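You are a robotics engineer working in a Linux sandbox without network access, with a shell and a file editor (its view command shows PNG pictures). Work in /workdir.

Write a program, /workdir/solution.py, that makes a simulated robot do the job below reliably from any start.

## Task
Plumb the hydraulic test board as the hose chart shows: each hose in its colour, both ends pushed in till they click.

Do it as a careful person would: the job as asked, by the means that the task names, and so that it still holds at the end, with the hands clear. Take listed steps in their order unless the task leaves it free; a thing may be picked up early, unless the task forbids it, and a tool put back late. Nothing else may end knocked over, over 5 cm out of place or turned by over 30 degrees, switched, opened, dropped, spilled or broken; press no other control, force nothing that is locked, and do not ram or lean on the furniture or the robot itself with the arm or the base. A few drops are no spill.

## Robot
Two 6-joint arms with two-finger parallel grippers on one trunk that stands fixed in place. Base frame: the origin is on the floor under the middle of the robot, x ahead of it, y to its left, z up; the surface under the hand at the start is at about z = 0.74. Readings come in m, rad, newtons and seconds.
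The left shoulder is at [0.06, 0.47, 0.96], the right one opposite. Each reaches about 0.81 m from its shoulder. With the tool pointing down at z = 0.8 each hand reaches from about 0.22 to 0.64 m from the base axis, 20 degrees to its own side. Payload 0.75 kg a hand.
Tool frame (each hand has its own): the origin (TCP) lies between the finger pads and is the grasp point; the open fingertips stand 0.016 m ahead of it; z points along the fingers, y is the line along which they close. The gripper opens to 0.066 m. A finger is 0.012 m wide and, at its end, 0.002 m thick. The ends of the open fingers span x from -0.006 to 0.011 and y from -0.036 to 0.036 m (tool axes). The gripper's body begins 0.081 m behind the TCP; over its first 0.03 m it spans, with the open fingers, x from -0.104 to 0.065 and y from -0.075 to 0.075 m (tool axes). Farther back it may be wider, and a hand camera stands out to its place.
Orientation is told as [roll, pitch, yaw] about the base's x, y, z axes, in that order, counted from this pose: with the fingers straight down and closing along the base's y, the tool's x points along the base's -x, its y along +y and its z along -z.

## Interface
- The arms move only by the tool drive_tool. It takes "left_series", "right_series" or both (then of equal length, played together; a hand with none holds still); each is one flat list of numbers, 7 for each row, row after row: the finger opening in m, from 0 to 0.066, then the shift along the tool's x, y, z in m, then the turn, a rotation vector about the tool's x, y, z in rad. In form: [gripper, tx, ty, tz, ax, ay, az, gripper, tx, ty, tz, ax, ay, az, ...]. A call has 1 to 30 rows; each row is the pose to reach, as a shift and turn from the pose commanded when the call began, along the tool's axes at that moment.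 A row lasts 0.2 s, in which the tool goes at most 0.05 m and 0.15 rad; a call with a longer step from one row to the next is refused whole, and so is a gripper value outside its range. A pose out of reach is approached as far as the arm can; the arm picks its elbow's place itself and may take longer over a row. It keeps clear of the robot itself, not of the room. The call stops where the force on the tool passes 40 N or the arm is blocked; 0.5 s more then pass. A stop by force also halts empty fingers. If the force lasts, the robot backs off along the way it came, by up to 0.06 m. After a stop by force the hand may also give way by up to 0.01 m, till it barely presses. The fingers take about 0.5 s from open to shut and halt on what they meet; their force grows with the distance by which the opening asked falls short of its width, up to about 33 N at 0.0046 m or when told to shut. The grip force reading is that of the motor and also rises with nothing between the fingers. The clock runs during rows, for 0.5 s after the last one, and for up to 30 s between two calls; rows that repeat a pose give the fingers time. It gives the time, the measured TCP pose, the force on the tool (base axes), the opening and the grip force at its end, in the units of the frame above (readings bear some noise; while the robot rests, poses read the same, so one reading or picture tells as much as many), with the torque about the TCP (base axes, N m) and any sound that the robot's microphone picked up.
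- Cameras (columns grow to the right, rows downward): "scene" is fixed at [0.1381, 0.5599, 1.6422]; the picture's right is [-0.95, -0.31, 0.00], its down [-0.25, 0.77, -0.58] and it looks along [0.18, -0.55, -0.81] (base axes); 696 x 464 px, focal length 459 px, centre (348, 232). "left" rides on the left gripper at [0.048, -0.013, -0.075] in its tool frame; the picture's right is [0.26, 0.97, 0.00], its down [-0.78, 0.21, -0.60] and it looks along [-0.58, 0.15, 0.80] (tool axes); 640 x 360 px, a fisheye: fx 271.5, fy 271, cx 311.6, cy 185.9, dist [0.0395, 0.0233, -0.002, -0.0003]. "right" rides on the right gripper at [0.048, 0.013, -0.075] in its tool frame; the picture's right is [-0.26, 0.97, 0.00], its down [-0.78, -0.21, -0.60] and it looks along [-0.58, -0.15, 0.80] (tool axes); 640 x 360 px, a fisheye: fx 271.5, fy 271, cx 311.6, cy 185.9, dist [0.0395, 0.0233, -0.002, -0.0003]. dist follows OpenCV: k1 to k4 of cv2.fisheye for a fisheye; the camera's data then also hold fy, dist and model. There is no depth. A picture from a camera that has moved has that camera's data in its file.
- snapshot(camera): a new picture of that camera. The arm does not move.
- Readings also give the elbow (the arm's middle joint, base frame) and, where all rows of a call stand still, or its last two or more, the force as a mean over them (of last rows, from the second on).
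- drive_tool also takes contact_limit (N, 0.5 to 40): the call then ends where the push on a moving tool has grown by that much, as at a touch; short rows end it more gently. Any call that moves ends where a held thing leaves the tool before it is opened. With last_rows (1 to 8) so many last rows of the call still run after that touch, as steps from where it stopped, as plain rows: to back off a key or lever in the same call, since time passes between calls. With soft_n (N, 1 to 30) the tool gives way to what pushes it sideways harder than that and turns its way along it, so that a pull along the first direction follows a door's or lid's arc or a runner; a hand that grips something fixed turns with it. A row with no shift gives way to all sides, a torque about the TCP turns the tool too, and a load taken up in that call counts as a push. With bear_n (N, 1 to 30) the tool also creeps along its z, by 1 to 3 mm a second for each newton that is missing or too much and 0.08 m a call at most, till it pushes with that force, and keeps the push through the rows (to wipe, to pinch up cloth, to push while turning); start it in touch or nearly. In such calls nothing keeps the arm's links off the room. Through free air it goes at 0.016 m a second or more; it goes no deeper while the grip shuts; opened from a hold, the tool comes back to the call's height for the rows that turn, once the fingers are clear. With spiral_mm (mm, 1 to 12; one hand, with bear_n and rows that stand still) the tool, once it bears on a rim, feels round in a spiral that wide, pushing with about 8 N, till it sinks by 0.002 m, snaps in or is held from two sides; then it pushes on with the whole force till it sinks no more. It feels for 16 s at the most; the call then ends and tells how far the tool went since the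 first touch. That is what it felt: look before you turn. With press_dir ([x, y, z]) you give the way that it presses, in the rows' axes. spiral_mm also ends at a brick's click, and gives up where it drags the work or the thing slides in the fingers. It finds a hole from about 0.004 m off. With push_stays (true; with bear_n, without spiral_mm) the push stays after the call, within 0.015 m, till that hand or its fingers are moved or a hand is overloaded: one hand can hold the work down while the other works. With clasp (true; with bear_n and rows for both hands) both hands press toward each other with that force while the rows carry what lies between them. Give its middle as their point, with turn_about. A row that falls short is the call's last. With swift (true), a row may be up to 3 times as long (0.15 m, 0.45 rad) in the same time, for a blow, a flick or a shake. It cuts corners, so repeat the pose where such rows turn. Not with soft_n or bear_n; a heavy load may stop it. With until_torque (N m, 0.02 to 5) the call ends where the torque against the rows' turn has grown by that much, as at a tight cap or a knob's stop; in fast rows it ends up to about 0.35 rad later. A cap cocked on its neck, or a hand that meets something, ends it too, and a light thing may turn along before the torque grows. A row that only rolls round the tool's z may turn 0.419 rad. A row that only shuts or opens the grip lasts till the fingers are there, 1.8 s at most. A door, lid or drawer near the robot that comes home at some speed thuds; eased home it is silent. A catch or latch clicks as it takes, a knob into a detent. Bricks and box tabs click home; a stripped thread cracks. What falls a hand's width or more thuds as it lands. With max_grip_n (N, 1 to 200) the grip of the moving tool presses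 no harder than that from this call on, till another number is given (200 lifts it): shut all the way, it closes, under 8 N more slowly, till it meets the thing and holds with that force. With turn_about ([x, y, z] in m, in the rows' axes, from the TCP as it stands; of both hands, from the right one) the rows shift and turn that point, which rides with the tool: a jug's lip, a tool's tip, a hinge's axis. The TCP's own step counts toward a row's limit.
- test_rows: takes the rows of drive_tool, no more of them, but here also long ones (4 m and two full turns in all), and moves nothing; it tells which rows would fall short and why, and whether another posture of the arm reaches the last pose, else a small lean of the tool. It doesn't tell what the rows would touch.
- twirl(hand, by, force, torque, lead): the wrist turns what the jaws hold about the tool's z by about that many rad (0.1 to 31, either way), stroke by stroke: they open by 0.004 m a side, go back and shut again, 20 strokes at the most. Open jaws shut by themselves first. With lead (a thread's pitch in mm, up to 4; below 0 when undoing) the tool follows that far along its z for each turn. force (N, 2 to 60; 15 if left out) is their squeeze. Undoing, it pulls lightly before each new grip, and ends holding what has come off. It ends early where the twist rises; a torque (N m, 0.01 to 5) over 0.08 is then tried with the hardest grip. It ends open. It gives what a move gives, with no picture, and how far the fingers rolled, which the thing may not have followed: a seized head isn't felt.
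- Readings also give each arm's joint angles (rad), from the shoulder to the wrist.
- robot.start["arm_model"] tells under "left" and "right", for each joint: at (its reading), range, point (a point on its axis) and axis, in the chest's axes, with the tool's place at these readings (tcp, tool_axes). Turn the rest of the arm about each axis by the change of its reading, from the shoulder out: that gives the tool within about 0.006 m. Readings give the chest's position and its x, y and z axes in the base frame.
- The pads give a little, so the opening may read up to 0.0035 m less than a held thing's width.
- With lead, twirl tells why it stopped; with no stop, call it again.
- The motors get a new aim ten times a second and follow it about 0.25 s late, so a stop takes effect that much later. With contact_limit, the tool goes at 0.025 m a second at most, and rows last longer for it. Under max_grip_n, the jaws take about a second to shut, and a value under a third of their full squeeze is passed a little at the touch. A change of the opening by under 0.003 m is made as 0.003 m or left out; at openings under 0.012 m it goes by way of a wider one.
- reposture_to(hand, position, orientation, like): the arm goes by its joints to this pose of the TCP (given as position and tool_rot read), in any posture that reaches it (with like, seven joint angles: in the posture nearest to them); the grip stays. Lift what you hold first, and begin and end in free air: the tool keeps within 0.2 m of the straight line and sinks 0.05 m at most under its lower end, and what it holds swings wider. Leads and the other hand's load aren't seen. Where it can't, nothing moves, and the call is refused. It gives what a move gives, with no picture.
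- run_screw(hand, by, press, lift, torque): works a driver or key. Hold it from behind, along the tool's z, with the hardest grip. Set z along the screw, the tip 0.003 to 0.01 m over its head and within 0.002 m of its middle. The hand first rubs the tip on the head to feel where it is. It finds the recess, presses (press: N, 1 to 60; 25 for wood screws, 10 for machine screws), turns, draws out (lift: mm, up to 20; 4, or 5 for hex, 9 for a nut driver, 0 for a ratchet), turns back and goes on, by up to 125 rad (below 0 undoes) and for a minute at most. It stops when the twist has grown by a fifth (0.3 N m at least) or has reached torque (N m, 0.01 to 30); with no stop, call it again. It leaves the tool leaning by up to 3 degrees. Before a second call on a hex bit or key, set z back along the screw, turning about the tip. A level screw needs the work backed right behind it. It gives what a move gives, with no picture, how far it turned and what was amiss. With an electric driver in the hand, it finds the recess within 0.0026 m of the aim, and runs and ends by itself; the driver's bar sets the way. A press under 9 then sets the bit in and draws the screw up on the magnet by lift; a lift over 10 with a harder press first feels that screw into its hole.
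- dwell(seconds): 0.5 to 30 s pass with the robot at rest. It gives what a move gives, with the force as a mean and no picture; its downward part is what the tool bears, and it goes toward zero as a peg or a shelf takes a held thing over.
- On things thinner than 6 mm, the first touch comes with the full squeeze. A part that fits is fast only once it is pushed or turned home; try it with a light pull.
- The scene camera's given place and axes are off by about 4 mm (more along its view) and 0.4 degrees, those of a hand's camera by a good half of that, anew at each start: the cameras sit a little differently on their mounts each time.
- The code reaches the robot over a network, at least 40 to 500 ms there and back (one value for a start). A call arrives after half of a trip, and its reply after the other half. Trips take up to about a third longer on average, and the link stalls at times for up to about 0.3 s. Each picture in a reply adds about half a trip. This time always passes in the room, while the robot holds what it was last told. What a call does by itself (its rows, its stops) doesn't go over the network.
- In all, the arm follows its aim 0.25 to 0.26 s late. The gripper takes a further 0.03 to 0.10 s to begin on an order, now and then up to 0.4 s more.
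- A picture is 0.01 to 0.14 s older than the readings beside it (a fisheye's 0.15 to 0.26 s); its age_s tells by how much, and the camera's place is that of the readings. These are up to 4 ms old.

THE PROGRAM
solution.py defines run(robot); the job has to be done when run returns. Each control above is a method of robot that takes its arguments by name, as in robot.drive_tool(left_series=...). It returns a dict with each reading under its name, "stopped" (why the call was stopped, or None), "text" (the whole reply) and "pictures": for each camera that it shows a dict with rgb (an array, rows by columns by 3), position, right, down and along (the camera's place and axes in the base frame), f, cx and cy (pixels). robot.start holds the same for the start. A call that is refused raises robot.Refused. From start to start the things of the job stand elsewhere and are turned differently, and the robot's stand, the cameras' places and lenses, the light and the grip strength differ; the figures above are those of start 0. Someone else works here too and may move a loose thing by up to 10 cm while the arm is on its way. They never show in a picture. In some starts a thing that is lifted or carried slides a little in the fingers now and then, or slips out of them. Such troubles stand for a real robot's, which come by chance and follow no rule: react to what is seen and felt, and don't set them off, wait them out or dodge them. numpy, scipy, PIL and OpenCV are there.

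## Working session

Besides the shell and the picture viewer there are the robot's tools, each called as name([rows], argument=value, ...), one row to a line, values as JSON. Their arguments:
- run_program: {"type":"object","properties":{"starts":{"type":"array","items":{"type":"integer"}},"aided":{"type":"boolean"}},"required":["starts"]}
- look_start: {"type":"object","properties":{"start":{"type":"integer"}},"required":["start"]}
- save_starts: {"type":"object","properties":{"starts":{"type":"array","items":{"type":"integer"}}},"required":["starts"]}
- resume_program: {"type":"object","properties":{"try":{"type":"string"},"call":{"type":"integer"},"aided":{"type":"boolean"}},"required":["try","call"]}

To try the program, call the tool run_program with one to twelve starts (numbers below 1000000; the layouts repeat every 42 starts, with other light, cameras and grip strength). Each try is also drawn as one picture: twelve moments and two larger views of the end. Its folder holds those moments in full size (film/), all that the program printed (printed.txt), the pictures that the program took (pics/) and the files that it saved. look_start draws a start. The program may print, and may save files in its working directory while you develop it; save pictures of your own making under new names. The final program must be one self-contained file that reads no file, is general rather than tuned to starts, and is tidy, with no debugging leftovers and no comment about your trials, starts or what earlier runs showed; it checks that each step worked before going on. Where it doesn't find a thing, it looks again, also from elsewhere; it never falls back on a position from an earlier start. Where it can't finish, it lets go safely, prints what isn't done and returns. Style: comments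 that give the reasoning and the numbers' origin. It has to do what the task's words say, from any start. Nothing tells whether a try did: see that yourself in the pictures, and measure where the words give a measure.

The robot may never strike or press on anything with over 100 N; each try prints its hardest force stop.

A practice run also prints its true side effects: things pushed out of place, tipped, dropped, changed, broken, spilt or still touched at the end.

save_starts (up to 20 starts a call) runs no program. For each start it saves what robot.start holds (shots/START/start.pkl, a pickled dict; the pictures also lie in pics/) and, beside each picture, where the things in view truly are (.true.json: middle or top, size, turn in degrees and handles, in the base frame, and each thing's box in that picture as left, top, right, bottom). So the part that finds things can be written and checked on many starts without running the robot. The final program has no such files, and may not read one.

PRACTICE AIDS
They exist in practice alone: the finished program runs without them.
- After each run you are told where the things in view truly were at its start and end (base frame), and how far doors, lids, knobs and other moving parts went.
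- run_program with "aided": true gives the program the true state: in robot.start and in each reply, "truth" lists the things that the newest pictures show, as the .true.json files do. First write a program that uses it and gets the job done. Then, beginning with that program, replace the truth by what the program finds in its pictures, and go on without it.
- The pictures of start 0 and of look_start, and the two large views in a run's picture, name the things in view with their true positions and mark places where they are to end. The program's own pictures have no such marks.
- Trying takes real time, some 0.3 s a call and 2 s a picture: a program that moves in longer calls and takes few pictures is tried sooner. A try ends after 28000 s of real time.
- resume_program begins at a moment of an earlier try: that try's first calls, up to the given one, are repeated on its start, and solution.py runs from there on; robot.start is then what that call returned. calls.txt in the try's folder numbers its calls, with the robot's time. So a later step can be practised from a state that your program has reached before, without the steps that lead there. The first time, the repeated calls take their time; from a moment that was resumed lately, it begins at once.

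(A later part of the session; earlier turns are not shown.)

View /workdir/v/a.png

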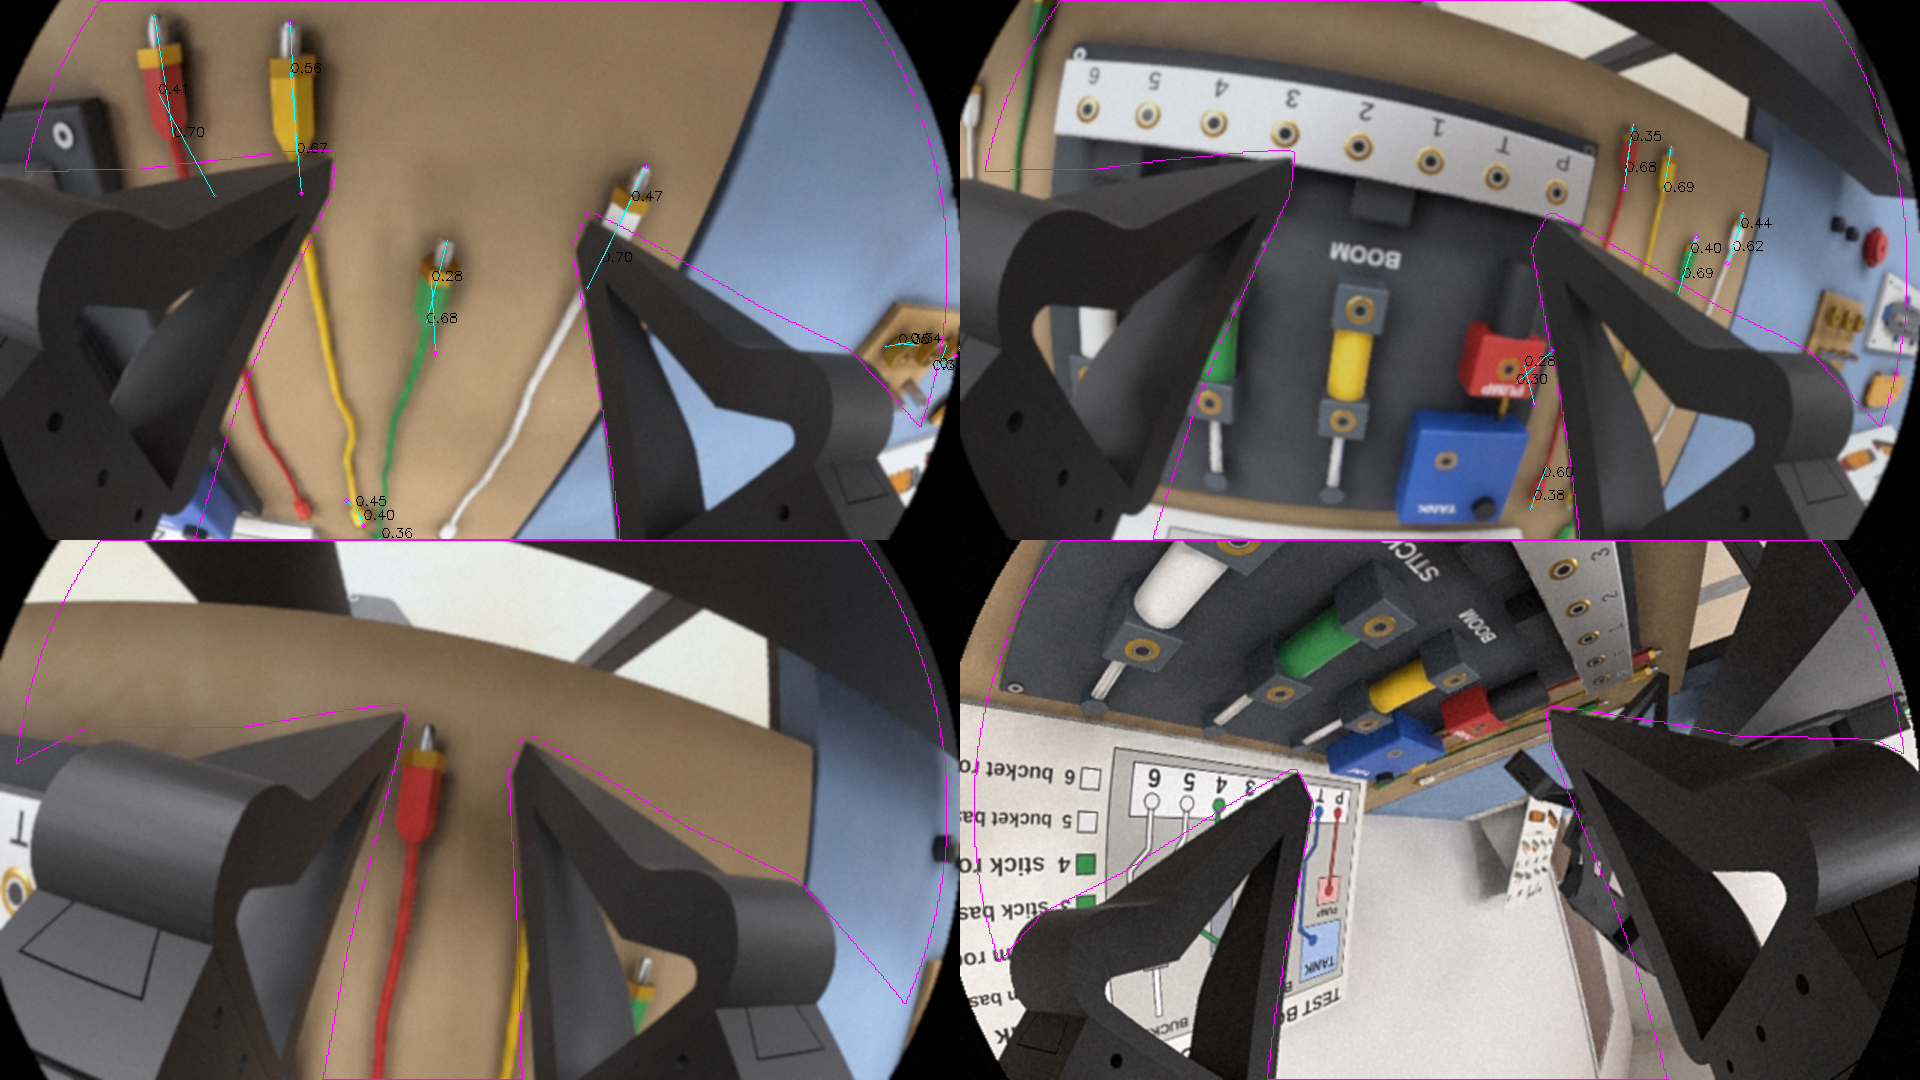

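```bash
cd /workdir; ls -la . src dev runs; cat src/10_geometry.py src/20_board.py
```

```text
.:
total 44
drwxr-xr-x  9 agent agent 4096 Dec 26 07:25 .
drwxr-xr-x 22 root  root  4096 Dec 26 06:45 ..
drwxr-xr-x  2 agent agent 4096 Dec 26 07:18 dev
drwxr-xr-x  2 agent agent 4096 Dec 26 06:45 pics
drwxr-xr-x 11 agent agent 4096 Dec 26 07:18 runs
drwxr-xr-x 22 agent agent 4096 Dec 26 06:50 shots
-rw-r--r--  1 agent agent 7385 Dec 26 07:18 solution.py
drwxr-xr-x  2 agent agent 4096 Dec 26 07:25 src
drwxr-xr-x  3 agent agent 4096 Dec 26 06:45 start0
drwxr-xr-x  2 agent agent 4096 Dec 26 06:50 v

dev:
total 462132
drwxr-xr-x 2 agent agent      4096 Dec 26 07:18 .
drwxr-xr-x 9 agent agent      4096 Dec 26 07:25 ..
-rw-r--r-- 1 agent agent      2558 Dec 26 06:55 ba0.py
-rw-r--r-- 1 agent agent      3109 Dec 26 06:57 base0.py
-rw-r--r-- 1 agent agent 145506360 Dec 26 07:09 cal.pkl
-rw-r--r-- 1 agent agent 145613303 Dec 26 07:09 cal2.pkl
-rw-r--r-- 1 agent agent 145610524 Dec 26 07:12 cal3.pkl
-rw-r--r-- 1 agent agent  36415458 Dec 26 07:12 cal4.pkl
-rw-r--r-- 1 agent agent       635 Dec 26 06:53 e1.py
-rw-r--r-- 1 agent agent       461 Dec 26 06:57 e2.py
-rw-r--r-- 1 agent agent       647 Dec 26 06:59 e3.py
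-rw-r--r-- 1 agent agent      2298 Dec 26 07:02 e4.py
-rw-r--r-- 1 agent agent      2069 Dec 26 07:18 e5.py
-rw-r--r-- 1 agent agent      2616 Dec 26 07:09 fit0.py
-rw-r--r-- 1 agent agent      1725 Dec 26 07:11 fit1.py
-rw-r--r-- 1 agent agent      2097 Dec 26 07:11 geo.py
-rw-r--r-- 1 agent agent      2207 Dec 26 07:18 kin0.py
-rw-r--r-- 1 agent agent       739 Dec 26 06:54 mont.py
-rw-r--r-- 1 agent agent      3865 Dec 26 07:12 ring0.py
-rw-r--r-- 1 agent agent      1799 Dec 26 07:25 t.py

runs:
total 44
drwxr-xr-x 11 agent agent 4096 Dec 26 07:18 .
drwxr-xr-x  9 agent agent 4096 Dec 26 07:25 ..
drwxr-xr-x  3 agent agent 4096 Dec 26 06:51 002_start2
drwxr-xr-x  4 agent agent 4096 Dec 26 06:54 003_start0
drwxr-xr-x  4 agent agent 4096 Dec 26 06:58 004_start0
drwxr-xr-x  4 agent agent 4096 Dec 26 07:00 005_start0
drwxr-xr-x  4 agent agent 4096 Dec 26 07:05 006_start0
drwxr-xr-x  4 agent agent 4096 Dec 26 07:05 006_start2
drwxr-xr-x  4 agent agent 4096 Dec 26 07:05 006_start4
drwxr-xr-x  4 agent agent 4096 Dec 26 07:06 006_start7
drwxr-xr-x  4 agent agent 4096 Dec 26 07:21 007_start0

src:
total 40
drwxr-xr-x 2 agent agent  4096 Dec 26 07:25 .
drwxr-xr-x 9 agent agent  4096 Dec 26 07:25 ..
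-rw-r--r-- 1 agent agent  4951 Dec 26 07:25 10_geometry.py
-rw-r--r-- 1 agent agent  2110 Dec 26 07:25 20_board.py
-rw-r--r-- 1 agent agent 10106 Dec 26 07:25 30_view.py
-rw-r--r-- 1 agent agent  8148 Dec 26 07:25 40_plugs.py
import copy
import itertools

import cv2
import numpy as np
from scipy.spatial.transform import Rotation
from scipy.special import erf

UP = np.array([0.0, 0.0, 1.0])
DOWN = -UP
DEG = np.pi / 180


def unit(v):
    v = np.asarray(v, float)
    return v / (np.linalg.norm(v, axis=-1, keepdims=True) + 1e-12)


def norm(v):
    return np.linalg.norm(v, axis=-1)


def dot(a, b):
    return np.sum(a * b, axis=-1)


def turn(vector):
    """Rotation matrix of a rotation vector."""
    return cv2.Rodrigues(np.asarray(vector, float))[0]


def turn_vector(matrix):
    return Rotation.from_matrix(matrix).as_rotvec()


def about(axis, angle):
    """Rotation matrices about x (0), y (1) or z (2), for one angle or an array of them."""
    angle = np.asarray(angle, float)
    m = np.zeros(angle.shape + (3, 3))
    i, j = (axis + 1) % 3, (axis + 2) % 3
    m[..., axis, axis] = 1
    m[..., i, i] = m[..., j, j] = np.cos(angle)
    m[..., j, i] = np.sin(angle)
    m[..., i, j] = -m[..., j, i]
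    return m


def heading(angle):
    angle = np.asarray(angle, float)
    return np.stack([np.cos(angle), np.sin(angle), 0 * angle], -1)


def azimuth(v):
    return np.arctan2(v[..., 1], v[..., 0])


def leaning(direction, lean):
    """Tool axes that point `lean` off the vertical toward azimuth `direction`, camera side low."""
    return about(2, direction) @ about(1, -lean) @ TOOL_DOWN


def robust_fit(residuals, x, rounds=4, scale=1.5):
    """Gauss-Newton with Cauchy weights; residuals come in units of their own scatter."""
    x = np.array(x, float)
    for _ in range(rounds):
        r = residuals(x)
        jac = np.stack([(residuals(x + 1e-6 * e) - r) / 1e-6 for e in np.eye(len(x))], 1)
        step = np.linalg.lstsq(jac, -r, rcond=None)[0] if np.median(np.abs(r)) > 3 * scale else 0 * x
        for _ in range(4):
            w = 1 / (1 + ((r + jac @ step) / scale) ** 2)
            step = -np.linalg.solve(jac.T @ (jac * w[:, None]) + 1e-6 * np.eye(len(x)), jac.T @ (w * r))
        x += step
    return x


# ------------------------------------------------------------------ arm kinematics
# Link sizes and joint ranges are those of robot.start["arm_model"].  The wrist's three axes
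# meet in a point, so the inverse is in closed form.  Joints here: yaw, shoulder, elbow,
# forearm roll, wrist pitch, tool roll, counted in the right arm's sense for both arms.

TOOL_DOWN = np.diag([-1.0, 1.0, -1.0])
TOOL_IN_WRIST = np.array([[0.0, 0, 1], [0, 1, 0], [-1, 0, 0]])
UPPER_ARM, UPPER_ARM_KINK = np.hypot(0.06, 0.3), np.arctan2(0.06, 0.3)
FOREARM, HAND = 0.3, 0.1997
JOINT_MIN = np.array([-3.054, -1.815, 0.035, -3.054, -1.833, -3.054])
JOINT_MAX = np.array([3.054, 1.222, 3.107, 3.054, 2.199, 3.054])


def chain(shoulder, q):
    """Elbow, wrist, TCP and tool axes for joint angles q (..., 6)."""
    q = np.asarray(q, float)
    yaw = about(2, q[..., 0])
    elbow = shoulder + UPPER_ARM * (yaw @ about(1, q[..., 1] + UPPER_ARM_KINK))[..., 2]
    fore = yaw @ about(1, q[..., 1] + q[..., 2] - np.pi / 2)
    wrist = elbow + FOREARM * fore[..., 0]
    axes = fore @ about(0, q[..., 3]) @ about(1, q[..., 4]) @ about(0, q[..., 5]) @ TOOL_IN_WRIST
    return elbow, wrist, wrist + HAND * axes[..., 2], axes


def inverse(shoulder, position, axes):
    """Both wrist postures (..., 2, 6) for a tool pose, elbow up; NaN where it is out of reach."""
    w = position - HAND * axes[..., 2] - shoulder
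    out, far = np.hypot(w[..., 0], w[..., 1]), norm(w)
    with np.errstate(invalid="ignore"):
        upper = np.arctan2(out, w[..., 2]) - np.arccos(
            (UPPER_ARM ** 2 + far ** 2 - FOREARM ** 2) / (2 * UPPER_ARM * far))
    fore = np.arctan2(out - UPPER_ARM * np.sin(upper), w[..., 2] - UPPER_ARM * np.cos(upper))
    yaw, lift = azimuth(w), upper - UPPER_ARM_KINK
    m = np.swapaxes(about(2, yaw) @ about(1, fore - np.pi / 2), -1, -2) @ axes @ TOOL_IN_WRIST.T
    pitch = np.arccos(np.clip(m[..., 0, 0], -1, 1))
    return np.stack([np.stack([yaw, lift, fore - lift, np.arctan2(s * m[..., 1, 0], -s * m[..., 2, 0]),
                               s * pitch, np.arctan2(s * m[..., 0, 1], s * m[..., 0, 2])], -1)
                     for s in (1, -1)], -2)


def nearest_posture(shoulder, position, axes, like):
    """The posture for one pose that continues from `like` (angles may run past +-pi)."""
    both = like + (inverse(shoulder, position, axes) - like + np.pi) % (2 * np.pi) - np.pi
    return both[np.argmin(np.nan_to_num(np.abs(both - like).sum(-1), nan=99))]


def jacobian(shoulder, q):
    """TCP velocity (rows 0-2) and spin (rows 3-5) for unit speed of each joint."""
    elbow, wrist, tcp, axes = chain(shoulder, q)
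    yaw = about(2, q[0])
    rolled = yaw @ about(1, q[1] + q[2] - np.pi / 2) @ about(0, q[3])
    hinges = np.array([UP, yaw[:, 1], yaw[:, 1], rolled[:, 0], rolled[:, 1], axes[:, 2]])
    return np.r_[np.cross(hinges, tcp - np.array([shoulder, shoulder, elbow, wrist, wrist, wrist])).T, hinges.T]


# ------------------------------------------------------------------ the job
# Board frame: origin under the middle of the manifold's row of ports, x away from the robot,
# y along the row, z as in the base frame.  The sizes are the board's own, measured from
# calibrated hand-camera pictures; where the board stands is found anew in each run.

TABLE_Z, PLATE_Z, PORT_Z = 0.74, 0.748, 0.78
PORTS = {name: (0.0, 0.038 * (3.5 - i)) for i, name in enumerate("PT123456")}
PORTS.update({"pump": (0.110, 0.130), "tank": (0.180, 0.105),
              "boom base": (0.085, 0.035), "boom rod": (0.155, 0.035),
              "stick base": (0.085, -0.045), "stick rod": (0.155, -0.045),
              "bucket base": (0.085, -0.125), "bucket rod": (0.155, -0.125)})
PORT_NAMES = list(PORTS)
PORT_POINTS = np.array([(*xy, PORT_Z) for xy in PORTS.values()])
RING_INNER, RING_OUTER = 0.0045, 0.0075     # the brass ring round each port

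# The hose chart, from left to right.
CHART = [("red", "P", "pump"), ("blue", "T", "tank"),
         ("yellow", "1", "boom base"), ("yellow", "2", "boom rod"),
         ("green", "3", "stick base"), ("green", "4", "stick rod"),
         ("white", "5", "bucket base"), ("white", "6", "bucket rod")]

# A plug, by distance back from its tip: steel nipple, brass hexagon collar, coloured
# hexagon body, taper.  The hexagons' radii are to their corners.
NIPPLE_END, COLLAR_END, BODY_END, PLUG_LENGTH = 0.009, 0.014, 0.0305, 0.036
NIPPLE_R, COLLAR_R, BODY_R, HOSE_R = 0.0025, 0.007, 0.0063, 0.002
HOSE_LENGTH = 0.257                         # between the two plugs


class Board:
    def __init__(self):
        self.place = np.array([0.34, 0.0, 0.0])     # x, y, yaw; a first guess of where to look

    def to_base(self, points, place=None):
        x, y, yaw = self.place if place is None else place
        return np.asarray(points, float) @ about(2, yaw).T + [x, y, 0]

    def from_base(self, points):
        x, y, yaw = self.place
        return (np.asarray(points, float) - [x, y, 0]) @ about(2, yaw)

    def port(self, name):
        return self.to_base((*PORTS[name], PORT_Z))
```

```bash
cd /workdir; cat src/30_view.py src/40_plugs.py
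```

```text
# ------------------------------------------------------------------ pictures

def ramp(x, zero, one):
    return np.clip((x - zero) / (one - zero), 0, 1)


class View:
    """One hand-camera picture and the place it was taken from."""

    def __init__(self, picture):
        self.rgb = np.asarray(picture["rgb"])
        self.position = np.array(picture["position"], float)
        u, _, vt = np.linalg.svd(np.array([picture["right"], picture["down"], picture["along"]], float).T)
        self.axes = u @ vt
        self.focal = np.array([picture["f"], picture.get("fy", picture["f"])], float)
        self.centre = np.array([picture["cx"], picture["cy"]], float)
        self.lens = [float(k) for k in picture["dist"]]
        self.free = np.ones(self.rgb.shape[:2], np.float32)     # 0 where the fingers hide the view
        self.gains = np.ones(3)
        self.maps = {}

    def placed(self, position, axes):
        other = copy.copy(self)
        other.position, other.axes = position, axes
        return other

    def stretch(self, angle):
        a, k = angle * angle, self.lens
        return 1 + a * (k[0] + a * (k[1] + a * (k[2] + a * k[3])))

    def project(self, points):
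        q = ((points - self.position) @ self.axes).astype(np.result_type(points, np.float32))
        r = np.hypot(q[..., 0], q[..., 1]) + 1e-9
        angle = np.arctan2(r, q[..., 2])
        return self.centre + self.focal * q[..., :2] * (angle * self.stretch(angle) / r)[..., None]

    def rays(self, pixels):
        xy = (np.asarray(pixels, float) - self.centre) / self.focal
        angle = bent = norm(xy) + 1e-9
        for _ in range(8):
            angle = bent / self.stretch(angle)
        return np.concatenate([xy * (np.sin(angle) / bent)[..., None], np.cos(angle)[..., None]], -1) @ self.axes.T

    def on_level(self, pixels, z):
        rays = self.rays(pixels)
        return self.position + rays * ((z - self.position[2]) / np.minimum(rays[..., 2], -1e-3))[..., None]

    def read(self, image, pixels):
        """Bilinear samples of an image at pixels of any shape; zero outside it."""
        flat = pixels.reshape(-1, 2).astype(np.float32)
        padded = np.zeros((-(-len(flat) // 512) * 512, 2), np.float32)
        padded[:len(flat)] = flat
        values = cv2.remap(image, padded.reshape(-1, 512, 2), None, cv2.INTER_LINEAR)
        return values.reshape(len(padded), -1)[:len(flat)].reshape(pixels.shape[:-1] + image.shape[2:])

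    def sees(self, points):
        return self.read(self.free, self.project(points))

    def hide_fingers(self, opening, tcp, axes):
        h, w = self.free.shape
        # The lens draws a circle of about 315 px radius; the corners outside it are black.
        self.free = (np.hypot(*np.meshgrid(np.arange(w) - w / 2, np.arange(h) - h / 2)) < 312).astype(np.float32)
        for side in (-1, 1):
            for piece in finger_pieces(opening, side):
                a, b = piece[:, None, None], piece[None, :, None]
                edges = (a + (b - a) * np.linspace(0, 1, 5)[:, None]).reshape(-1, 3)
                outline = cv2.convexHull(np.round(self.project(tcp + edges @ axes.T)).astype(np.int32))
                cv2.fillConvexPoly(self.free, outline, 0)

    def balanced(self):
        if "rgb" not in self.maps:
            self.maps["rgb"] = cv2.GaussianBlur(self.rgb.astype(np.float32), (0, 0), 0.6) * np.float32(self.gains / 255)
        return self.maps["rgb"]

    def lab(self):
        if "lab" not in self.maps:
            self.maps["lab"] = cv2.cvtColor(np.clip(self.balanced(), 0, 1), cv2.COLOR_RGB2Lab)
        return self.maps["lab"]

    def colour(self, name):
        """How well each pixel fits a material, 0 to 1.  Hue and saturation carry the decision,
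        since the faces of one plug differ by a factor of three in brightness."""
        if name not in self.maps:
            hue, sat, value = cv2.split(cv2.cvtColor(self.balanced() + 0.02, cv2.COLOR_RGB2HSV))

            def near(middle, full, none):
                return ramp(np.abs((hue - middle + 180) % 360 - 180), none, full)

            lit = ramp(value, 0.08, 0.16)
            self.maps[name] = {
                "red": lambda: near(0, 12, 24) * ramp(sat, 0.25, 0.45) * lit,
                "blue": lambda: near(224, 18, 35) * ramp(sat, 0.35, 0.55) * lit,
                "green": lambda: near(132, 25, 50) * ramp(sat, 0.22, 0.4) * lit,
                "yellow": lambda: near(48, 8, 16) * ramp(sat, 0.42, 0.62) * lit,
                "white": lambda: ramp(sat, 0.27, 0.15) * ramp(value, 0.25, 0.45),
                # A collar face that mirrors a lamp is pale and very bright.
                "brass": lambda: near(46, 16, 28) * np.maximum(
                    ramp(sat, 0.35, 0.58) * lit, ramp(value, 0.85, 0.98) * ramp(sat, 0.08, 0.2)),
                "steel": lambda: ramp(sat, 0.38, 0.2),
            }[name]().astype(np.float32)
        return self.maps[name]


def finger_pieces(opening, side):
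    """Convex pieces of one finger in the tool frame, from sections (z, x from, x to, thickness)."""
    rings = [np.array([(x, side * (opening / 2 + y), z) for x in (x0, x1) for y in (0, thick)])
             for z, x0, x1, thick in FINGER_SECTIONS]
    return [np.r_[a, b] for a, b in zip(rings, rings[1:])]


FINGER_SECTIONS = [(0.0155, -0.002, 0.009, 0.002), (-0.03, -0.0095, 0.02, 0.019),
                   (-0.04, -0.011, 0.022, 0.036), (-0.075, -0.016, 0.024, 0.042)]


# ------------------------------------------------------------------ ports

def level_patch(view, centre, half, step):
    """Brassiness of the picture, laid out on the level of the ports round `centre`."""
    if "ring" not in view.maps:
        # Green less blue is high on brass, and near zero or below on all that surrounds a port.
        g, b = view.rgb[..., 1].astype(np.float32), view.rgb[..., 2].astype(np.float32)
        view.maps["ring"] = (g - b) / (g + b + 40)
    span = step * np.arange(-half, half + 1)
    pixels = view.project(centre + np.stack([*np.meshgrid(span, span), np.zeros((len(span),) * 2)], -1))
    return view.read(view.maps["ring"], pixels), view.read(view.free, pixels)


def ring_pattern(step, blur):
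    half = round((RING_OUTER + 0.0021) / step)
    r = step * np.hypot(*np.mgrid[-half:half + 1, -half:half + 1])
    return (erf((r - RING_INNER) / blur) - erf((r - RING_OUTER) / blur)).astype(np.float32) / 2, half


def find_rings(view, middle):
    """All ring-like spots on the level of the ports, best first."""
    step, half = 0.001, 330
    patch, free = level_patch(view, middle, half, step)
    pattern, n = ring_pattern(step, 0.0014)
    fit = cv2.matchTemplate(patch, pattern, cv2.TM_CCOEFF_NORMED)
    zero_mean = pattern - pattern.mean()
    depth = cv2.matchTemplate(patch, zero_mean / (zero_mean ** 2).sum(), cv2.TM_CCORR)
    fit[(depth < 0.04) | (free[n:-n, n:-n] < 0.5)] = 0
    rows, cols = np.nonzero((fit == cv2.dilate(fit, np.ones((11, 11)))) & (fit > 0.55))
    best = np.argsort(-fit[rows, cols])[:40]
    return middle + step * np.c_[cols[best] + n - half, rows[best] + n - half, 0 * best]


def measure_rings(view, ports, reach):
    """Indices and pixels of the ports' rings that show within `reach` of where they should."""
    step = 0.0004
    pattern, n = ring_pattern(step, 0.001)
    half = n + round(reach / step)
    indices, pixels = [], []
    for k, port in enumerate(ports):
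        offset = view.position - port
        # Skip rings that are under about 3 px deep in the picture.
        if offset[2] <= 0 or dot(offset, offset) / offset[2] > 0.75:
            continue
        patch, free = level_patch(view, port, half, step)
        fit = cv2.matchTemplate(patch, pattern, cv2.TM_CCOEFF_NORMED)
        i, j = np.unravel_index(fit.argmax(), fit.shape)
        if fit[i, j] < 0.72 or min(i, j) == 0 or max(i, j) == len(fit) - 1:
            continue
        if free[i:i + 2 * n + 1, j:j + 2 * n + 1][pattern > 0.3].min() < 0.5:
            continue
        fine = [(a - c) / (2 * (a + c - 2 * b)) for a, b, c in (fit[i, j - 1:j + 2], fit[i - 1:i + 2, j])]
        indices.append(k)
        pixels.append(view.project(port + step * np.array([j + fine[0] + n - half, i + fine[1] + n - half, 0])))
    return np.array(indices, int), np.reshape(pixels, (-1, 2))


def resect(view, points, pixels):
    """The view moved so that the points fall on the pixels."""
    def moved(x):
        return view.placed(view.position + x[:3], turn(x[3:]) @ view.axes)

    def residuals(x):
        return np.r_[(moved(x).project(points) - pixels).ravel(), x[:3] / 0.1, x[3:] / 0.3]

    return moved(robust_fit(residuals, np.zeros(6), rounds=6, scale=3))


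def recognise_ports(view, ports):
    """Tell which ring is which port while the camera's turn is still up to 10 degrees off.
    Any two rings taken for two ports fix a similarity; the one that explains most rings wins."""
    rings = find_rings(view, ports.mean(0))
    seen, model = rings[:, 0] + 1j * rings[:, 1], ports[:, 0] + 1j * ports[:, 1]
    guesses = []
    for a, b in itertools.combinations(range(min(len(seen), 14)), 2):
        factor = (seen[a] - seen[b]) / (model[:, None] - model + 1e-9)
        for i, j in zip(*np.nonzero((np.abs(np.log(np.abs(factor))) < 0.3) & (np.abs(np.angle(factor)) < 0.5))):
            miss = np.abs((seen[a] + factor[i, j] * (model - model[i]))[:, None] - seen)
            guesses.append((np.exp(-(miss.min(1) / 0.008) ** 2).sum(), miss.argmin(1), miss.min(1) < 0.012))
    best = np.zeros(0, int), np.zeros((0, 2))
    for _, ring_of, matched in sorted(guesses, key=lambda g: -g[0])[:5]:
        indices, pixels, trial = np.nonzero(matched)[0], view.project(rings[ring_of[matched]]), view
        for reach in (0.008, 0.003):
            if len(indices) >= 4:
                trial = resect(trial, ports[indices], pixels)
                indices, pixels = measure_rings(trial, ports, reach)
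        # The manifold's ports alone are evenly spaced and could be miscounted by one.
        if len(indices) > len(best[0]) and (indices >= 8).sum() >= 2:
            best = indices, pixels
    return best


# ------------------------------------------------------------------ plugs
# A plug is found by laying its outline over the pictures.  The outline is a set of point pairs,
# one just inside and one just outside an edge; a pair counts where the inside has the right
# material and the outside differs from it.

class Plug:
    def __init__(self, tip, axis, score=0.0, roll=0.0):
        self.tip, self.axis, self.score, self.roll = np.array(tip, float), unit(axis), score, roll

    def at(self, back):
        return self.tip - back * self.axis

    @property
    def middle(self):
        return self.at(PLUG_LENGTH / 2)


BODY, BRASS, STEEL = range(3)


def outline_table():
    """Rows: distance from the tip, radius, is it a hexagon, angle round the axis from the line of
    sight, the edge's normal (to the side, toward the tip), material inside, weight, rim or not."""
    rows = []
    for s in (-1, 1):
        side = s * np.pi / 2
        rows += [(b, BODY_R, 1, side, s, 0, BODY, 1, 0) for b in (0.0165, 0.02, 0.0235, 0.027, 0.0297)]
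        rows += [(b, r, 0, side, 0.87 * s, -0.5, BODY, 1, 0) for b, r in ((0.0325, 0.0051), (0.0348, 0.0038))]
        rows += [(0.0395, HOSE_R + 0.0002, 0, side, s, 0, BODY, 0.7, 0)]
        rows += [(b, COLLAR_R, 1, side, s, 0, BRASS, 1, 0) for b in (0.0105, 0.0125)]
        rows += [(b, NIPPLE_R, 0, side, s, 0, STEEL, 1, 0) for b in (0.0035, 0.006)]
        rows += [(COLLAR_END, 0.0064, 0, s * a * DEG, 0, -1, BRASS, 1, 0) for a in (12, 38)]
        rows += [(NIPPLE_END, 0.0066, 0, s * a * DEG, 0, 1, BRASS, 1, 1) for a in (36, 54)]
    rows += [(0.0, 0.0, 0, 0, 0, 1, STEEL, 2, 0)]
    return np.array(rows, np.float32).T


OUTLINE = outline_table()


def outline_fit(view, colour, tips, axes, rolls, blur):
    """Per hypothesis: the weighted sum of good pairs, and of pairs that can be seen at all."""
    back, radius, hexagon, angle, aside, ahead, material, weight, rim = OUTLINE
    sight = view.position - (tips - PLUG_LENGTH / 2 * axes)
    distance = norm(sight)
    sight = sight / distance[:, None]
    facing = dot(sight, axes)
    toward = unit(sight - facing[:, None] * axes)
    across = np.cross(axes, toward)
    # A hexagon looks between 0.87 and 1 times as wide as it is from corner to corner.
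    level = unit(np.cross(axes, [0.02, 0.01, 1.0]))
    phase = np.arctan2(dot(np.cross(level, across), axes), dot(level, across)) - rolls
    width = np.cos((phase + np.pi / 6) % (np.pi / 3) - np.pi / 6)
    r = radius * (1 + hexagon * (width[:, None] - 1))
    # Seen from ahead, the collar's outline is the far rim of its face.
    near = r * np.cos(angle) * np.where((rim > 0) & (facing[:, None] > 0), -1, 1)
    gap = np.maximum(blur, 1.3 * distance / view.focal[0])[:, None] * np.where(material == STEEL, 0.8, 1)
    gap = np.minimum(gap, np.where(material == BODY, 0.004, 0.0025))
    lengthwise = unit(axes - facing[:, None] * sight)

    def mix(*terms):
        return sum(k[..., None].astype(np.float32) * v[:, None].astype(np.float32) for k, v in terms)

    edge = tips[:, None].astype(np.float32) + mix((-back, axes), (near, toward), (r * np.sin(angle), across))
    normal = mix((gap * aside, across), (gap * ahead, lengthwise))
    inside, outside = view.project(edge - normal), view.project(edge + normal)
    key = ("stack", colour)
    if key not in view.maps:
        view.maps[key] = np.dstack([view.colour(colour), view.colour("brass"), view.colour("steel"), view.free])
    a, b = view.read(view.maps[key], inside), view.read(view.maps[key], outside)
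    pick = np.arange(len(back)), material.astype(int)
    step = view.read(view.lab(), inside) - view.read(view.lab(), outside)
    contrast = np.sqrt(dot(step, step))
    right, also = a[:, pick[0], pick[1]], b[:, pick[0], pick[1]]
    good = right * (0.7 * contrast / (contrast + 14) + 0.3 * (1 - also)) / 0.8
    seen = weight * a[..., 3] * ramp(np.abs(facing), 0.97, 0.85)[:, None]
    return (good * seen).sum(1), seen.sum(1)


def plug_scores(views, colour, tips, axes, rolls, blur):
    """About 0.8 for a plug in plain view; what is hidden counts as a middling 0.3."""
    good, seen = np.sum([outline_fit(v, colour, tips, axes, rolls, blur) for v in views], 0)
    whole = OUTLINE[7].sum()
    missing = 0.2 * whole + 0.25 * (len(views) * whole - seen)
    return (good + 0.3 * missing) / (seen + missing)


def refine_plug(views, colour, plug, spread, swing, penalty=None, rounds=12, count=160):
    """Cross-entropy search round `plug`: `spread` in metres, `swing` in radians."""
    rng = np.random.default_rng(0)
    frame = np.linalg.svd(plug.axis[None])[2][1:]
    mean = np.r_[plug.middle, 0, 0, plug.roll]
    cov = np.diag(np.r_[np.ones(3) * spread, swing, swing, 0.4] ** 2)
    floor = np.diag(np.r_[np.ones(3) * 0.0001, 0.004, 0.004, 0.02] ** 2)

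    def poses(x):
        axes = unit(plug.axis + x[:, 3:5] @ frame)
        return x[:, :3] + axes * PLUG_LENGTH / 2, axes, x[:, 5]

    for k in range(rounds):
        x = rng.multivariate_normal(mean, cov + floor, count)
        x[0] = mean
        tips, axes, rolls = poses(x)
        value = plug_scores(views, colour, tips, axes, rolls, max(0.0006, np.max(spread) * 0.7 ** (k + 1)))
        if penalty:
            value = value - penalty(tips, axes)
        best = x[np.argsort(-value)[:count // 7]]
        cov = 0.35 * cov + 0.65 * (best - mean).T @ (best - mean) / len(best)
        mean = best.mean(0)
    tips, axes, rolls = poses(mean[None])
    return Plug(tips[0], axes[0], float(plug_scores(views, colour, tips, axes, rolls, 0.0008)[0]), rolls[0])


def plug_seeds(view, colour, level):
    """Pixels inside patches of the colour that are as thick as a plug and have brass beside them."""
    depth = cv2.distanceTransform((view.colour(colour) * view.free > 0.45).astype(np.uint8), cv2.DIST_L2, 5)
    brass = cv2.distanceTransform((view.colour("brass") < 0.45).astype(np.uint8), cv2.DIST_L2, 5)
    rows, cols = np.nonzero(depth > 1.5)
    pixels = np.c_[cols, rows].astype(float)
    size = norm(view.on_level(pixels, level) - view.position) / view.focal[0]    # metres a pixel
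    thick = depth[rows, cols] * size
    keep = np.nonzero((thick > 0.0032) & (brass[rows, cols] * size < 0.016) & (size < 0.0018))[0]
    seeds = []
    for k in keep[np.argsort(-np.minimum(thick[keep], 0.006) + 0.1 * np.abs(brass[rows, cols] * size - 0.008)[keep])]:
        if depth[rows[k], cols[k]] > 0:
            seeds.append(pixels[k])
            cv2.circle(depth, (int(cols[k]), int(rows[k])), int(0.005 / size[k]), 0, -1)
    return np.reshape(seeds, (-1, 2))


def find_plugs(views, colour, levels, dips, allowed, penalty=None, most=6):
    """Plugs of a colour whose middle is near one of `levels` and that point down by about one
    of `dips`, among the places that `allowed` passes; best first."""
    turns = heading(np.arange(18) * 20 * DEG)
    directions = np.concatenate([np.cos(d) * turns[::1 if d < 1 else 2] + np.sin(d) * DOWN for d in dips])
    points = [v.on_level(plug_seeds(v, colour, np.mean(levels))[:, None], np.array(levels)) for v in views]
    points = np.concatenate([p.reshape(-1, 3) for p in points])
    points = points[allowed(points)][:700] if len(points) else points
    if not len(points):
        return []
    axes = np.tile(directions, (len(points), 1))
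    tips = np.repeat(points, len(directions), 0) + 0.022 * axes
    value = np.concatenate([plug_scores(views, colour, tips[k:k + 4000], axes[k:k + 4000], 0.26, 0.0028)
                            for k in range(0, len(tips), 4000)])
    if penalty:
        value -= penalty(tips, axes)
    found = []
    for _ in range(2 * most):
        k = int(np.argmax(value))
        if value[k] < 0.33:
            break
        plug = refine_plug(views, colour, Plug(tips[k], axes[k]), 0.003, 0.2, penalty, count=120)
        value[(norm(tips - 0.018 * axes - (tips[k] - 0.018 * axes[k])) < 0.012) & (axes @ axes[k] > 0)] = 0
        found.append(plug)
    best = []
    for plug in sorted(found, key=lambda p: -p.score):
        if all(norm(plug.middle - other.middle) > 0.011 for other in best):
            best.append(plug)
    return best[:most]
```

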